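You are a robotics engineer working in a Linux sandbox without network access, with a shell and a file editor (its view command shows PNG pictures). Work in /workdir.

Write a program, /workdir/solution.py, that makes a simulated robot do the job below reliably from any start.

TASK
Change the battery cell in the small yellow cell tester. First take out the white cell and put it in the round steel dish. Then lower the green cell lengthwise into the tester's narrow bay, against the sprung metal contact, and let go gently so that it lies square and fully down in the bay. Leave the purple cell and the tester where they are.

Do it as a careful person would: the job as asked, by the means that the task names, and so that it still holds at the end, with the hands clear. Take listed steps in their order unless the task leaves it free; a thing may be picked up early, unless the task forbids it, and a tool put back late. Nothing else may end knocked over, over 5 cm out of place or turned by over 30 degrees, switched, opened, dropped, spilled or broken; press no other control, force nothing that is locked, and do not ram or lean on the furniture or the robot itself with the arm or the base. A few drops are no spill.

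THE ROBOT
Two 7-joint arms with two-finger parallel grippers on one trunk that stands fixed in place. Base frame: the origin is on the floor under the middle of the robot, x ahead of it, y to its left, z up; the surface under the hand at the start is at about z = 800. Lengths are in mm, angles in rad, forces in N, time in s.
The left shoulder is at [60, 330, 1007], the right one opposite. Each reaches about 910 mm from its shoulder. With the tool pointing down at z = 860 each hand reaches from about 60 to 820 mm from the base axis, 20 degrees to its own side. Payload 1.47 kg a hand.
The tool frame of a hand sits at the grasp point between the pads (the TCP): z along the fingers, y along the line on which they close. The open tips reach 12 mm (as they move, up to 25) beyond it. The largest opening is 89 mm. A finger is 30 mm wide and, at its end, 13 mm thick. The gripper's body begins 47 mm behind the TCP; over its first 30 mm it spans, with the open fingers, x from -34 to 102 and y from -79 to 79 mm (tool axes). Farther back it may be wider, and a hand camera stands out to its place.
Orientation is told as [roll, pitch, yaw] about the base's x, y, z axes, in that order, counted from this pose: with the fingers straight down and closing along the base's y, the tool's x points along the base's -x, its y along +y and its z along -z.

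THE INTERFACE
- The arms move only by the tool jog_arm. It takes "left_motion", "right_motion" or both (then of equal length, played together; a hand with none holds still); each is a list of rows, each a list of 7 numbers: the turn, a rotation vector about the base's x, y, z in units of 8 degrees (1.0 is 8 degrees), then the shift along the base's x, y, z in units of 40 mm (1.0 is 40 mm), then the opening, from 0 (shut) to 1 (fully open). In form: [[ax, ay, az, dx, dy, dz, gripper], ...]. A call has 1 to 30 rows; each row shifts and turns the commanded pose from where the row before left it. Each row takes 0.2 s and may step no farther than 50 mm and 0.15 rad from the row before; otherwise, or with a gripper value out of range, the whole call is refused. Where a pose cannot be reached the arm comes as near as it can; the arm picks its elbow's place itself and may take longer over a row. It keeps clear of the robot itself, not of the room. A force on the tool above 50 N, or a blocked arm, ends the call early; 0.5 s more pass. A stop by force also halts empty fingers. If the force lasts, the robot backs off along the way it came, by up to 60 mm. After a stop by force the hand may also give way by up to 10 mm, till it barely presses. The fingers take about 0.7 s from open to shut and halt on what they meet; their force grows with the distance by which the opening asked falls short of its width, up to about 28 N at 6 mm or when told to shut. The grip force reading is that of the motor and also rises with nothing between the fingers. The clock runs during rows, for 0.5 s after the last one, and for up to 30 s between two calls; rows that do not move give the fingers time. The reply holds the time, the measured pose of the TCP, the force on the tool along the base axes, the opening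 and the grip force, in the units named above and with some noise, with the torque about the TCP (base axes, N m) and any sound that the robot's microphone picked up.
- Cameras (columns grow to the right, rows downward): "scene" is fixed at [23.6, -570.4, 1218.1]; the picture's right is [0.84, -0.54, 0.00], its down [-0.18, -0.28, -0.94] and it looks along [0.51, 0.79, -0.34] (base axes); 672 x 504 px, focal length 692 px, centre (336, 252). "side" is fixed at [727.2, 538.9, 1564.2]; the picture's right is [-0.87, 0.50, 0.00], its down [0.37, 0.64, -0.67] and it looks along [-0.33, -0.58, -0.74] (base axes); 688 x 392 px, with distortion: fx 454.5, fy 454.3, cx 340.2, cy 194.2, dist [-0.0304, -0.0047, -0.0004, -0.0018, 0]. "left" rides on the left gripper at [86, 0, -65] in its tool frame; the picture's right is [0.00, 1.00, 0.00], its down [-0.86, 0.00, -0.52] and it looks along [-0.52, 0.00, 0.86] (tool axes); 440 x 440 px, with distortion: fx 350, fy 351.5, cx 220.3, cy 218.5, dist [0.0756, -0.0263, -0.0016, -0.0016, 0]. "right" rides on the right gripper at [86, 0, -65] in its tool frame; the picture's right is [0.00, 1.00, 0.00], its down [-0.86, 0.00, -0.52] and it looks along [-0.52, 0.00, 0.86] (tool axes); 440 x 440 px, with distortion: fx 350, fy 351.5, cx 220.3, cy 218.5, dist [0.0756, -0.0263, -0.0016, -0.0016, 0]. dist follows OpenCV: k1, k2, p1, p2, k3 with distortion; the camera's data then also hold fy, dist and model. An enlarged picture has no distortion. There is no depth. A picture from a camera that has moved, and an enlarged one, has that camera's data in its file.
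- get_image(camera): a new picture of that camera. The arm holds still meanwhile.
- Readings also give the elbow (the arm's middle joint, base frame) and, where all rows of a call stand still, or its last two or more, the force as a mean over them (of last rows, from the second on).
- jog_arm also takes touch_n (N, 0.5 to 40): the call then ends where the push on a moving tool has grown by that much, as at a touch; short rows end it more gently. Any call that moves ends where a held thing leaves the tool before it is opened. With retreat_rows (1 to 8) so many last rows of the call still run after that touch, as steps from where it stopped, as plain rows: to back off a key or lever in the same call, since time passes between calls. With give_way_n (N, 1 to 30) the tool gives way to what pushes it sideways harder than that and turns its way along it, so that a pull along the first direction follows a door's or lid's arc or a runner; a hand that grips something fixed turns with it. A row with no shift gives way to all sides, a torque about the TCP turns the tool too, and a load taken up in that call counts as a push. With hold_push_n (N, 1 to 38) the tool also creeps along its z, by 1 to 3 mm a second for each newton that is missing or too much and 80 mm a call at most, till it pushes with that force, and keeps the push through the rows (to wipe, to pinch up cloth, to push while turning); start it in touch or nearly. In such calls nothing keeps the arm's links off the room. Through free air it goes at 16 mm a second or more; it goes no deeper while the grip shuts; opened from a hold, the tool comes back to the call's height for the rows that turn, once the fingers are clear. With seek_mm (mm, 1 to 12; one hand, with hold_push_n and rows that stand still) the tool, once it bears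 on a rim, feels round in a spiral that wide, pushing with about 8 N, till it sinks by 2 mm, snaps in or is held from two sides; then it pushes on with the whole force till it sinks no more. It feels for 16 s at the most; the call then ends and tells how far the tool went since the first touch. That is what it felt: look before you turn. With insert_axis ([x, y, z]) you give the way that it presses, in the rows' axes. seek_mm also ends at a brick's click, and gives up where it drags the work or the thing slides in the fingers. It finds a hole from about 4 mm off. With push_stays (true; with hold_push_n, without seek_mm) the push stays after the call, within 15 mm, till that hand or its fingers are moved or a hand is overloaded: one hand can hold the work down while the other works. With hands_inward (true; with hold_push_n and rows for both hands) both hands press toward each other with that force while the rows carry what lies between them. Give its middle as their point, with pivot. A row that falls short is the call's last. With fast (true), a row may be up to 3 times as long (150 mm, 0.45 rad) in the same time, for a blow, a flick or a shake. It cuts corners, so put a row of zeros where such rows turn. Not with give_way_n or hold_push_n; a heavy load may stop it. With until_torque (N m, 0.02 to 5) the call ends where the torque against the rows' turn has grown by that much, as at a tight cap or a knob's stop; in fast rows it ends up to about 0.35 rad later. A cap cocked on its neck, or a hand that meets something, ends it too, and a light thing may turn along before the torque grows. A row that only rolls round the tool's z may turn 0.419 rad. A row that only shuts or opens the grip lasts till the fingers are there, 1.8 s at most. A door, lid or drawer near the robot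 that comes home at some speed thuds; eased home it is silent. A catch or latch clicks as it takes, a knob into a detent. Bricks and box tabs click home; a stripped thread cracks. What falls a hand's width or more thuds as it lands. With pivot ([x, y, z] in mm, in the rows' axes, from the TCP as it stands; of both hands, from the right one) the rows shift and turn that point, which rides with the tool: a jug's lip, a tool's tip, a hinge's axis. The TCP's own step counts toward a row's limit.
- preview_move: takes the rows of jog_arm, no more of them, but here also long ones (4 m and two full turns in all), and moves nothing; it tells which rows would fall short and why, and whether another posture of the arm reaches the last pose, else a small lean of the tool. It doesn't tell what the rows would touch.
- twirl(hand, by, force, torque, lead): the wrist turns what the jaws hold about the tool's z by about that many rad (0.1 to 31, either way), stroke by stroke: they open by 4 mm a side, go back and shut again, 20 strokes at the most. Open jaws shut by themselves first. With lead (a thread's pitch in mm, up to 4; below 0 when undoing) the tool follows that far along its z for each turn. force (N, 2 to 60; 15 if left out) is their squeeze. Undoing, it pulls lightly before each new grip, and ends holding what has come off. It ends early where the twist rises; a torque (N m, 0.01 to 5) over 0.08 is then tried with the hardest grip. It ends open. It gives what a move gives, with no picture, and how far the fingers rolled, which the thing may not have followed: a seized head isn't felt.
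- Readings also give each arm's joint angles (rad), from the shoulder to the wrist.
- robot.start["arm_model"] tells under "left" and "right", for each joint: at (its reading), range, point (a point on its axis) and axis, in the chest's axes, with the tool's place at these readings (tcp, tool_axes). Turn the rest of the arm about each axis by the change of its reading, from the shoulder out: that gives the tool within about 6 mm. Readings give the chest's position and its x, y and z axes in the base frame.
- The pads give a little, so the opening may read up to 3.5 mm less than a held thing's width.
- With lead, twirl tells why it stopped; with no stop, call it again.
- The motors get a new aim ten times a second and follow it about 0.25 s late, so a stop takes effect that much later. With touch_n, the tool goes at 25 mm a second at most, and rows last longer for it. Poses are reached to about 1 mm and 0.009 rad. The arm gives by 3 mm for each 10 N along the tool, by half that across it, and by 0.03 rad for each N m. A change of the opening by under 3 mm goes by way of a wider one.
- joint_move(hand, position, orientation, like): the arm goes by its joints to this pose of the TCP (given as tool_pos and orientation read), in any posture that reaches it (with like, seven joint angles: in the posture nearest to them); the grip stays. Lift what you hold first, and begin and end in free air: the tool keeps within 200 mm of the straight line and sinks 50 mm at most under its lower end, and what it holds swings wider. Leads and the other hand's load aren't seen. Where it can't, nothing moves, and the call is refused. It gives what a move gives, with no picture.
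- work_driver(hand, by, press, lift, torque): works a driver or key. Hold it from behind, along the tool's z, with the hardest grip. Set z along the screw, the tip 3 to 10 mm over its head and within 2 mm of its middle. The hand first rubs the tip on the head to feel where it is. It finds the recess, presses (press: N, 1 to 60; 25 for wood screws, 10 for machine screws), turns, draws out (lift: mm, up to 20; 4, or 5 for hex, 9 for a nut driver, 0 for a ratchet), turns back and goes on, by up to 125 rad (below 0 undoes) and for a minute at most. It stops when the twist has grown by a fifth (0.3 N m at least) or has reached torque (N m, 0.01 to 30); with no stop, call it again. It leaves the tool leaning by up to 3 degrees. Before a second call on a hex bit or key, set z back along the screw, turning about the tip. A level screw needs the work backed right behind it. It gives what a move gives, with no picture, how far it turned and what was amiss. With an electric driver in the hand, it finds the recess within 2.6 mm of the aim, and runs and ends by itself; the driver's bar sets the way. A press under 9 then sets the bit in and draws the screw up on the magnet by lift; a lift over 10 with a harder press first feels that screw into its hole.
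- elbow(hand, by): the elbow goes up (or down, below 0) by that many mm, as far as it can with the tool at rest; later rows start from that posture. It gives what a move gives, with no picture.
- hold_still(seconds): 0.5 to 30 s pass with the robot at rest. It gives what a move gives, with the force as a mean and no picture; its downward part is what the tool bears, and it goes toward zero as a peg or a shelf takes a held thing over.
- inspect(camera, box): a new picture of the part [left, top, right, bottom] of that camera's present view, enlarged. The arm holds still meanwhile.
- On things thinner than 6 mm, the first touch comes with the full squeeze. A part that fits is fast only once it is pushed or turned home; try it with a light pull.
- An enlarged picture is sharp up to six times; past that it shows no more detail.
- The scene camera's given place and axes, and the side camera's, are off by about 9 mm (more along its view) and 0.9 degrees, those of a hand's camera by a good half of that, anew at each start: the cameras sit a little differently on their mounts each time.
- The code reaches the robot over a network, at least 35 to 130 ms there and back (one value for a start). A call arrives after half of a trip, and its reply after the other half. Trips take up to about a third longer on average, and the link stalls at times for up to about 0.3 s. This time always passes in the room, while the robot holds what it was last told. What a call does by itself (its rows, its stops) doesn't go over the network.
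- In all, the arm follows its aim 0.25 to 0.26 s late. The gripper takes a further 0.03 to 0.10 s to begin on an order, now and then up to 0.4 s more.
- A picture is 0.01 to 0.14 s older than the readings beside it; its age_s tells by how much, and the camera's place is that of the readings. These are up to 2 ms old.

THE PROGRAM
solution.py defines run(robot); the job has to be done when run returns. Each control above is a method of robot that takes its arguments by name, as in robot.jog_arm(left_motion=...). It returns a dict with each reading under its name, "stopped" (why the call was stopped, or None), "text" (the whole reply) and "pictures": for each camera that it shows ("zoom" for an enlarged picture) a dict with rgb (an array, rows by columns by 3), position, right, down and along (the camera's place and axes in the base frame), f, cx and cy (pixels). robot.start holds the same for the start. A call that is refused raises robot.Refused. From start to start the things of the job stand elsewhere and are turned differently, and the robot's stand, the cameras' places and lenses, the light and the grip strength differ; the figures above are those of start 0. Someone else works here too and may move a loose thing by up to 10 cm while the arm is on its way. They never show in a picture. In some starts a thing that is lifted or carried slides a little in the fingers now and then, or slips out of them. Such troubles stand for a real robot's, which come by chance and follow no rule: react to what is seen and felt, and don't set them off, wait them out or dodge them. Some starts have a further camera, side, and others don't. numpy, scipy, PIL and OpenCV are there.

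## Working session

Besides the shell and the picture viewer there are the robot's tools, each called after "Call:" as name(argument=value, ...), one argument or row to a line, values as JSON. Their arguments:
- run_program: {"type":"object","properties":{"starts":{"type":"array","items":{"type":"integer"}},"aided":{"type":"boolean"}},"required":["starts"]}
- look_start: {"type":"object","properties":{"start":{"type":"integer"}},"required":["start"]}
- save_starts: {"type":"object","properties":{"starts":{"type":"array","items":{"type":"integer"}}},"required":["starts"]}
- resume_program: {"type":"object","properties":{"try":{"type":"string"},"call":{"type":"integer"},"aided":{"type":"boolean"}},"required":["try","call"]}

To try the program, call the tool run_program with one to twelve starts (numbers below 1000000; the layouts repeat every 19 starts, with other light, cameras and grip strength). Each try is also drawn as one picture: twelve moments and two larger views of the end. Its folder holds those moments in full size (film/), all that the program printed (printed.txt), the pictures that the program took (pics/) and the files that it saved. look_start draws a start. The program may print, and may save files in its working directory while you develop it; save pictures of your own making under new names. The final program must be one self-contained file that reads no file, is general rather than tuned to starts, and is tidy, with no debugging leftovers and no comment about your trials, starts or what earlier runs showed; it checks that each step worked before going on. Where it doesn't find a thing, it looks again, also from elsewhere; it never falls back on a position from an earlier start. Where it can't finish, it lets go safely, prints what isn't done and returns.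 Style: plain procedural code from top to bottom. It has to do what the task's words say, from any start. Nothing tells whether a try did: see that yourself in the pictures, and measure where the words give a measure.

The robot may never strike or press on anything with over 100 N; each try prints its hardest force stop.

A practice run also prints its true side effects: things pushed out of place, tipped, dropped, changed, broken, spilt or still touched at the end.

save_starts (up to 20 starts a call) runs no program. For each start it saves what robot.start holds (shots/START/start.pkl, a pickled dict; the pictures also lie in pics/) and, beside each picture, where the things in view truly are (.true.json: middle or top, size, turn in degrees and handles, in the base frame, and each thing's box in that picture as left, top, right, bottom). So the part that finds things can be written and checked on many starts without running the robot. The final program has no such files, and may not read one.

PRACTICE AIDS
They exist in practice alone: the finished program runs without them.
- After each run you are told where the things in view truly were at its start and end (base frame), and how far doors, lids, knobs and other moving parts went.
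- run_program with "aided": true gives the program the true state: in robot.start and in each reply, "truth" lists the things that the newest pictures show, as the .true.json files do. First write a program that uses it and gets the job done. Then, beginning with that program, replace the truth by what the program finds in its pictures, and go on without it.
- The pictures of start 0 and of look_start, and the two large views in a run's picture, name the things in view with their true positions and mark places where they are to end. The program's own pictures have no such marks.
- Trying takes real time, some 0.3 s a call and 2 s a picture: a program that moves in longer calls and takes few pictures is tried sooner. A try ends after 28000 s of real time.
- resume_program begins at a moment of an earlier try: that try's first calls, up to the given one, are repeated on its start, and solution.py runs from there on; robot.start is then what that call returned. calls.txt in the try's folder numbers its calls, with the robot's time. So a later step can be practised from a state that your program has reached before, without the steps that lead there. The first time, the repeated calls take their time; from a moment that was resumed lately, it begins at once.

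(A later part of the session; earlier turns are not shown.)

View /workdir/pics/ends.png

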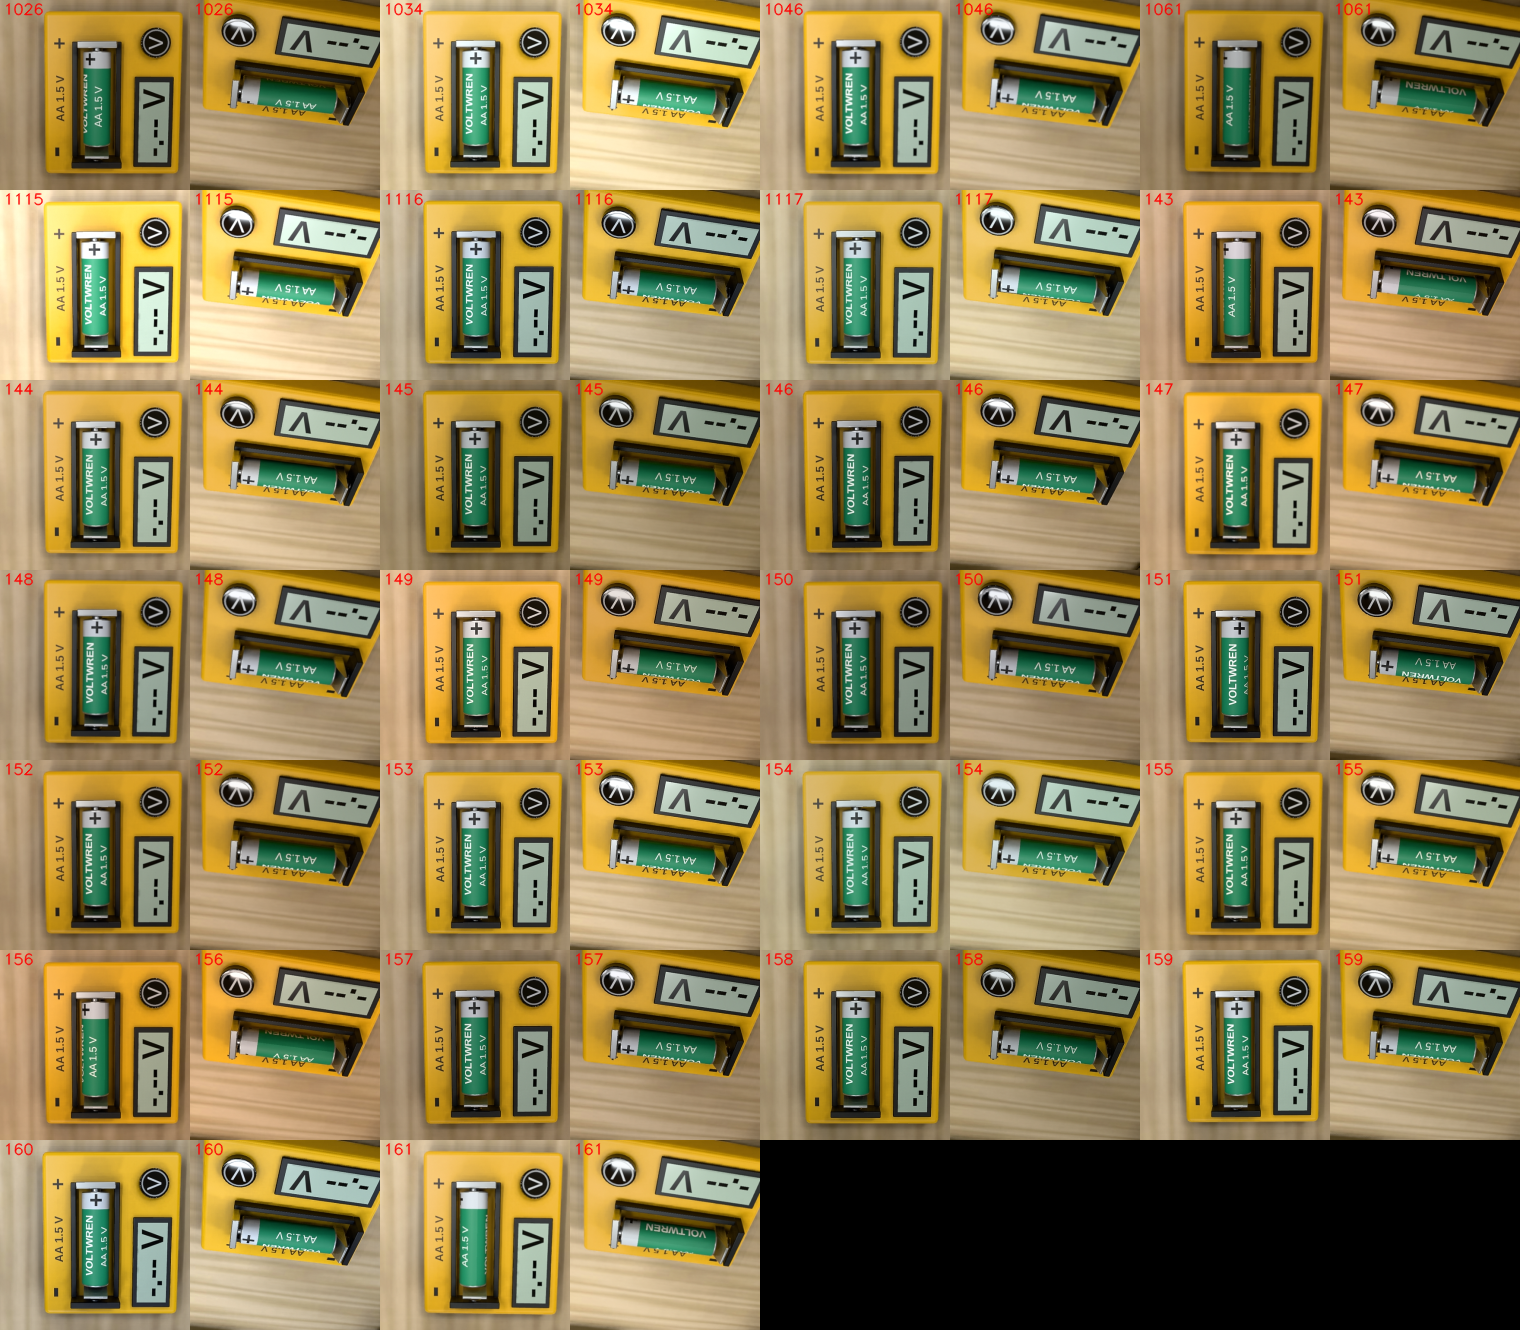

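View /workdir/pics/l1.png

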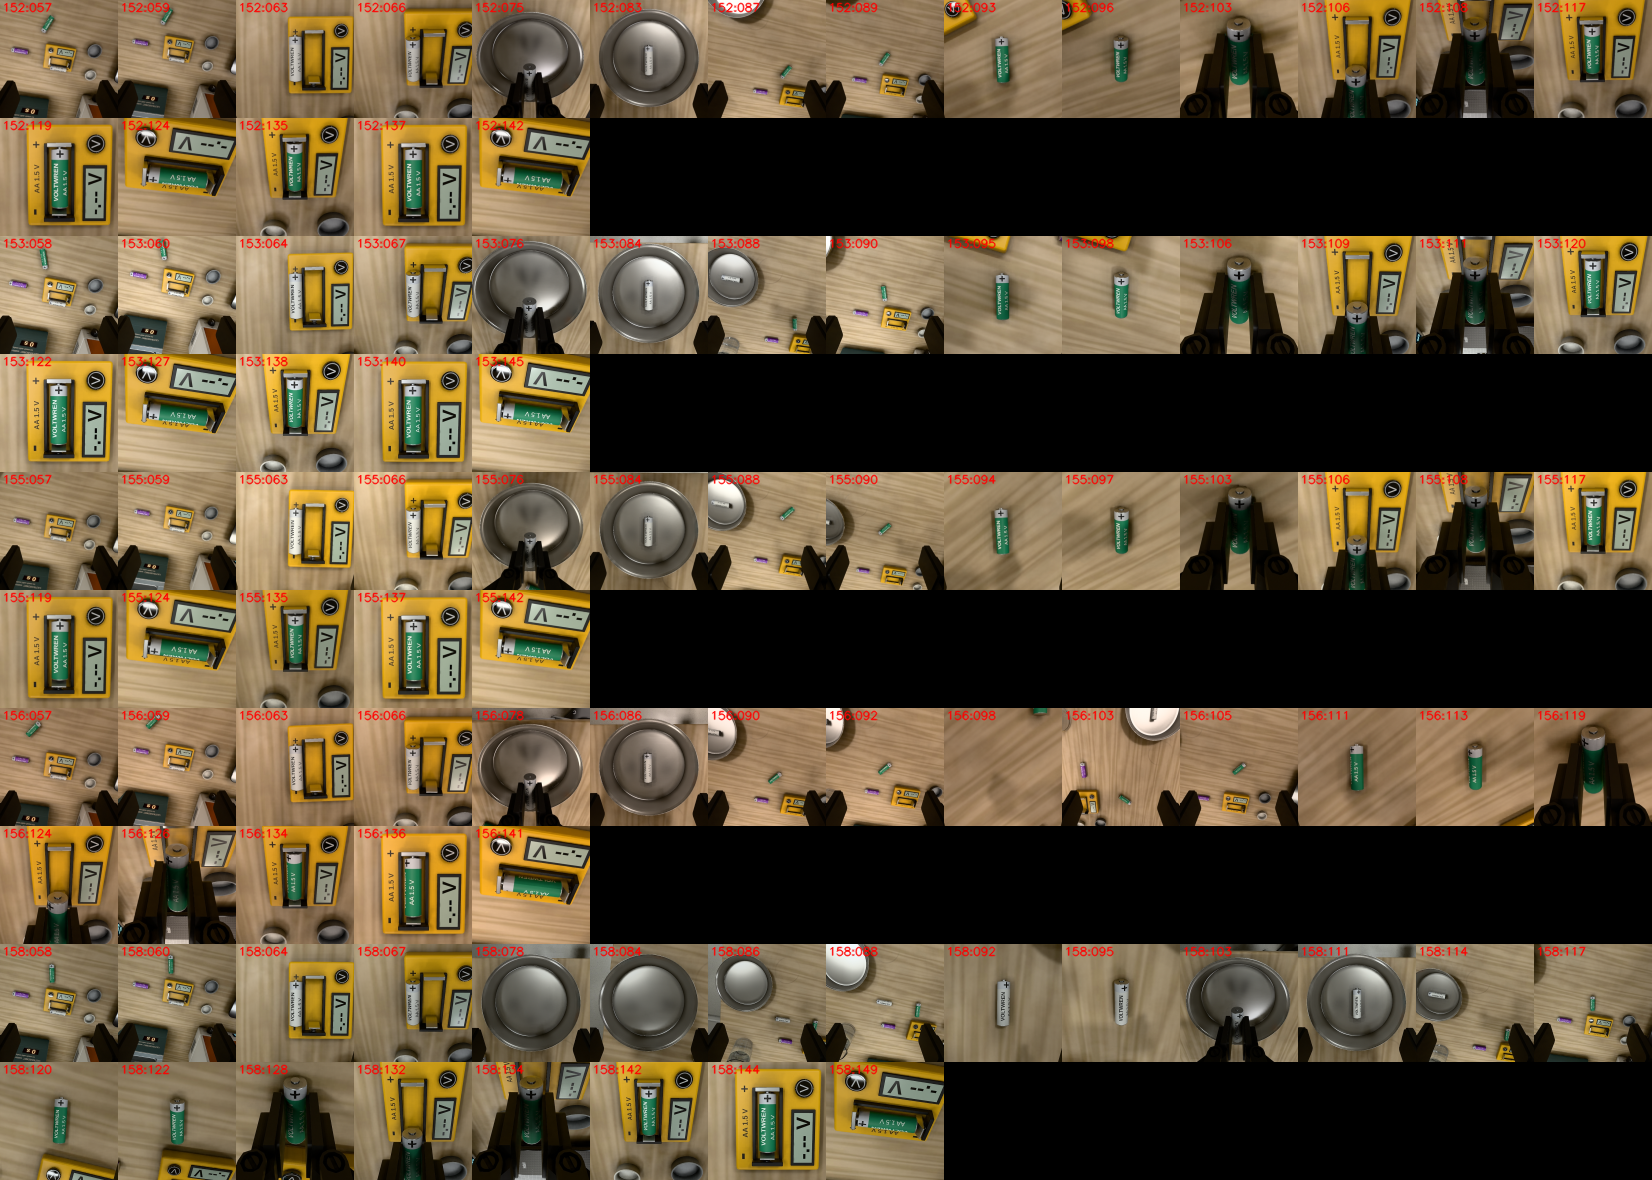

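View /workdir/pics/l2.png

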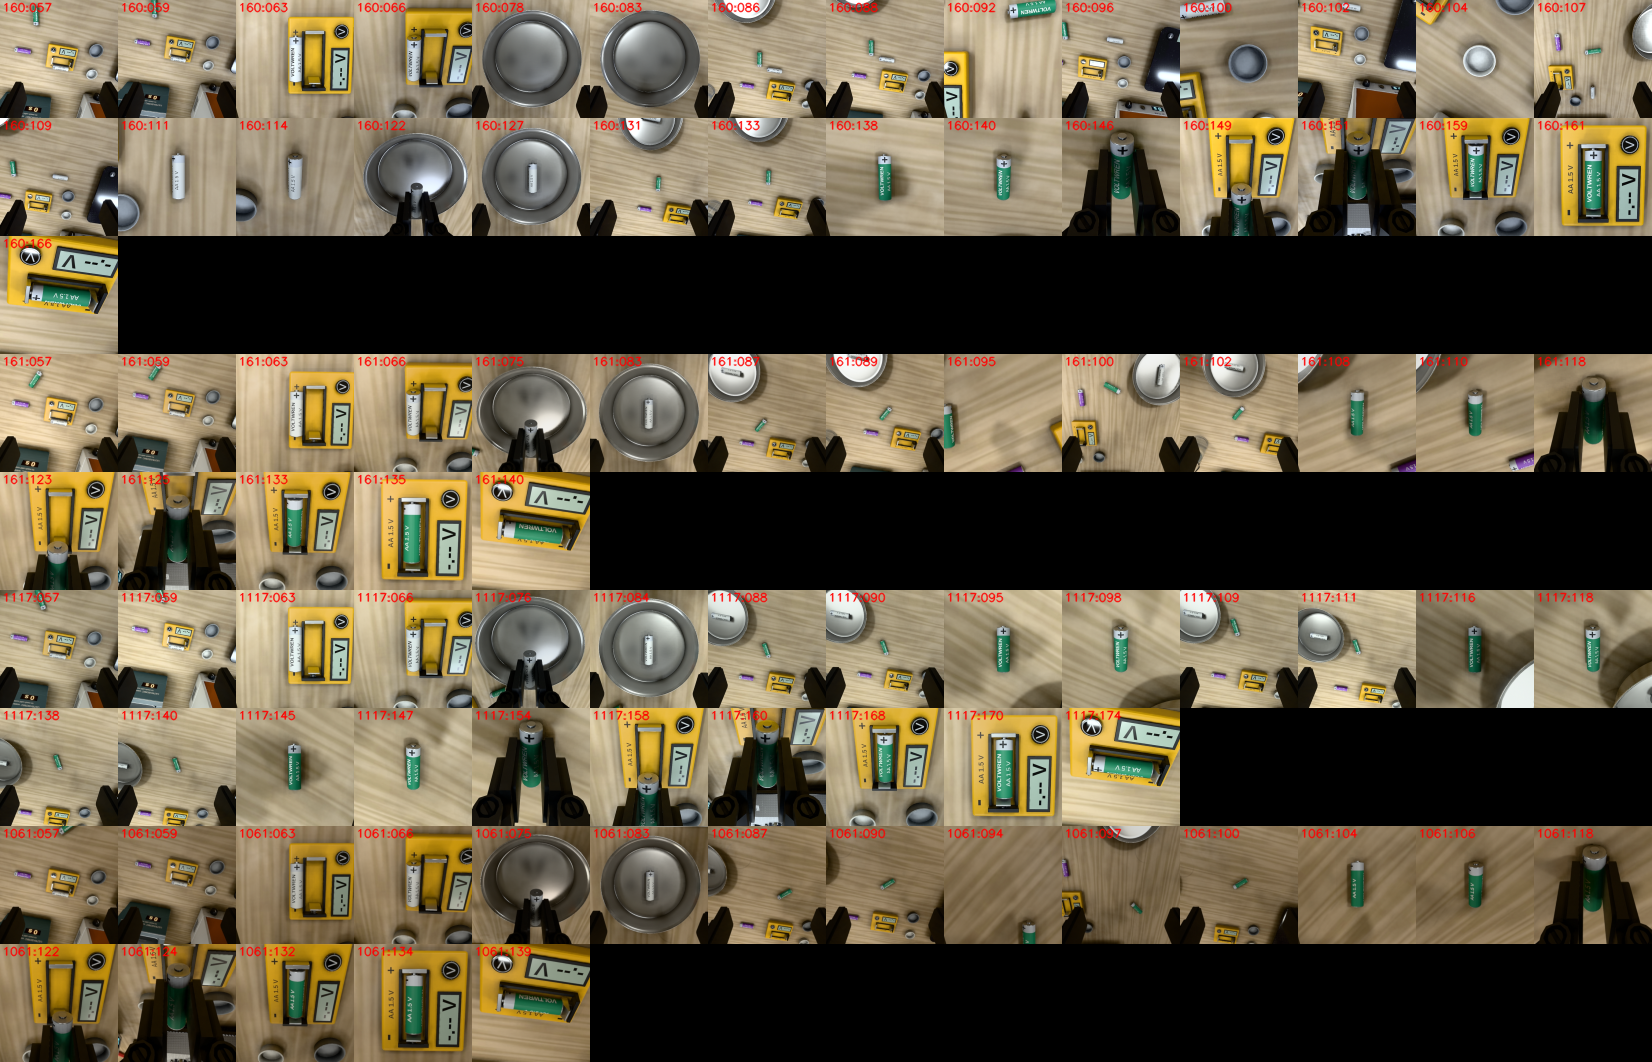

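```bash
cd /workdir && python - <<'E'
import glob,cv2,numpy as np
rows=[]
for run in ['041_start148','041_start144','041_start145','041_start147','041_start150','042_start154','042_start157','042_start159','040_start1115','040_start1034','040_start1116','040_start1046']:
    fs=sorted(glob.glob(f'runs/{run}/pics/*_zoom.png'))[16:]
    ims=[]
    for f in fs[:14]:
        im=cv2.resize(cv2.imread(f),(112,112),interpolation=cv2.INTER_AREA)
        cv2.putText(im,run.split('start')[1]+':'+f.split('/')[-1][:3],(2,11),0,.38,(0,0,255),1,cv2.LINE_AA); ims.append(im)
    while len(ims)%14: ims.append(np.zeros_like(ims[0]))
    rows.append(np.hstack(ims)); print(run,len(fs))
cv2.imwrite('pics/l1.png',np.vstack(rows))
E
sed -n 52,72p runs/041_start148/calls.txt | tr '\n' ';'; echo; sed -n 52,72p runs/041_start147/calls.txt | tr '\n' ';'; echo; cmp solution.py runs/042_start161/solution.py && cmp solution.py dev/clean_v3.py && echo same
```

```text
041_start148 13
041_start144 16
041_start145 16
041_start147 13
041_start150 13
042_start154 13
042_start157 16
042_start159 13
040_start1115 13
040_start1034 13
040_start1116 13
040_start1046 13
52 109.6 s jog_arm;53 112.5 s jog_arm;54 114.3 s jog_arm;55 115.1 s jog_arm;56 115.8 s jog_arm;57 117.4 s jog_arm;58 122.1 s jog_arm;59 123.3 s jog_arm;60 123.4 s inspect;61 125.8 s jog_arm;62 125.8 s inspect;63 127.9 s jog_arm;64 131.8 s jog_arm;65 131.9 s inspect;66 133.3 s jog_arm;67 133.4 s inspect;68 140.1 s jog_arm;69 141.7 s jog_arm;70 147.6 s jog_arm;71 147.6 s inspect;72 150.0 s jog_arm;
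52 110.7 s jog_arm;53 113.6 s jog_arm;54 115.4 s jog_arm;55 116.2 s jog_arm;56 116.9 s jog_arm;57 118.9 s jog_arm;58 123.7 s jog_arm;59 124.8 s jog_arm;60 124.9 s inspect;61 126.1 s jog_arm;62 128.7 s jog_arm;63 130.5 s jog_arm;64 132.1 s jog_arm;65 133.8 s jog_arm;66 136.8 s jog_arm;67 136.9 s inspect;68 138.9 s jog_arm;69 142.9 s jog_arm;70 143.0 s inspect;71 144.6 s jog_arm;72 144.7 s inspect;
same
```

View /workdir/pics/l1.png

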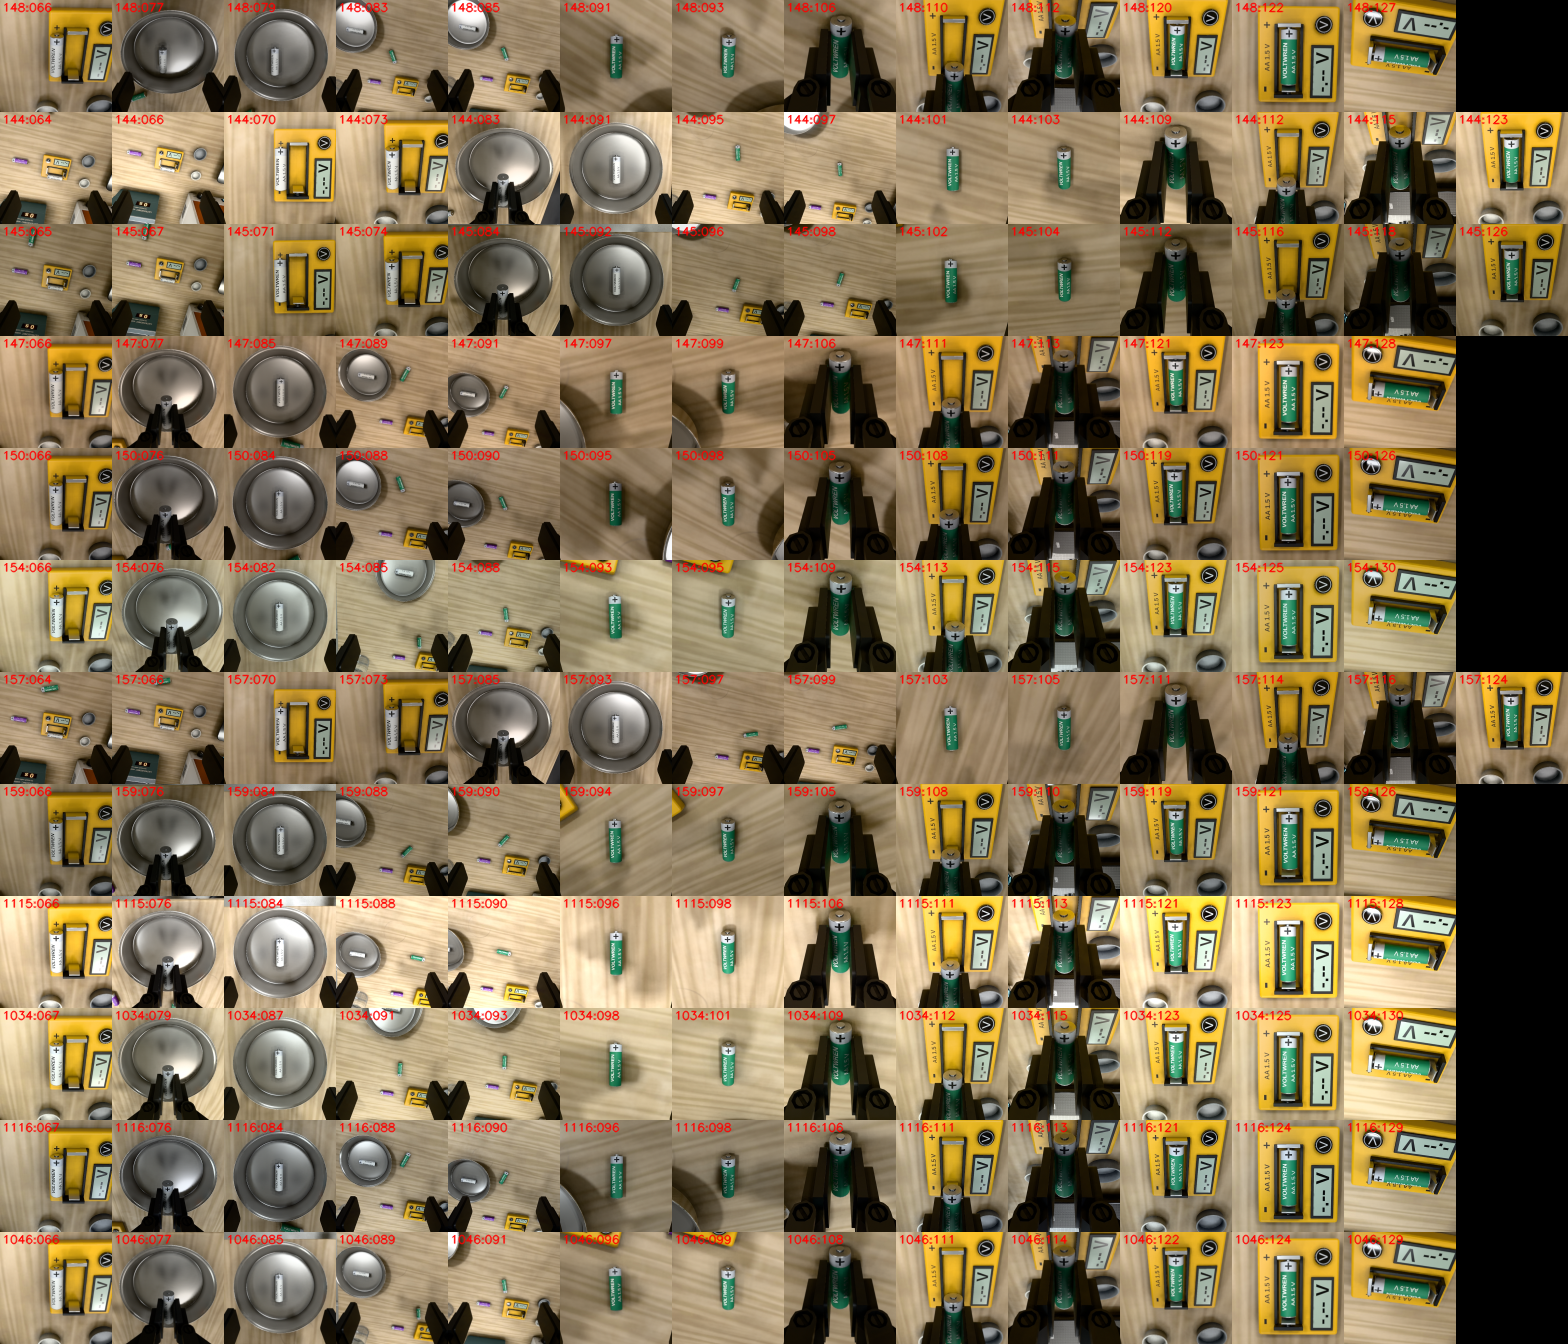

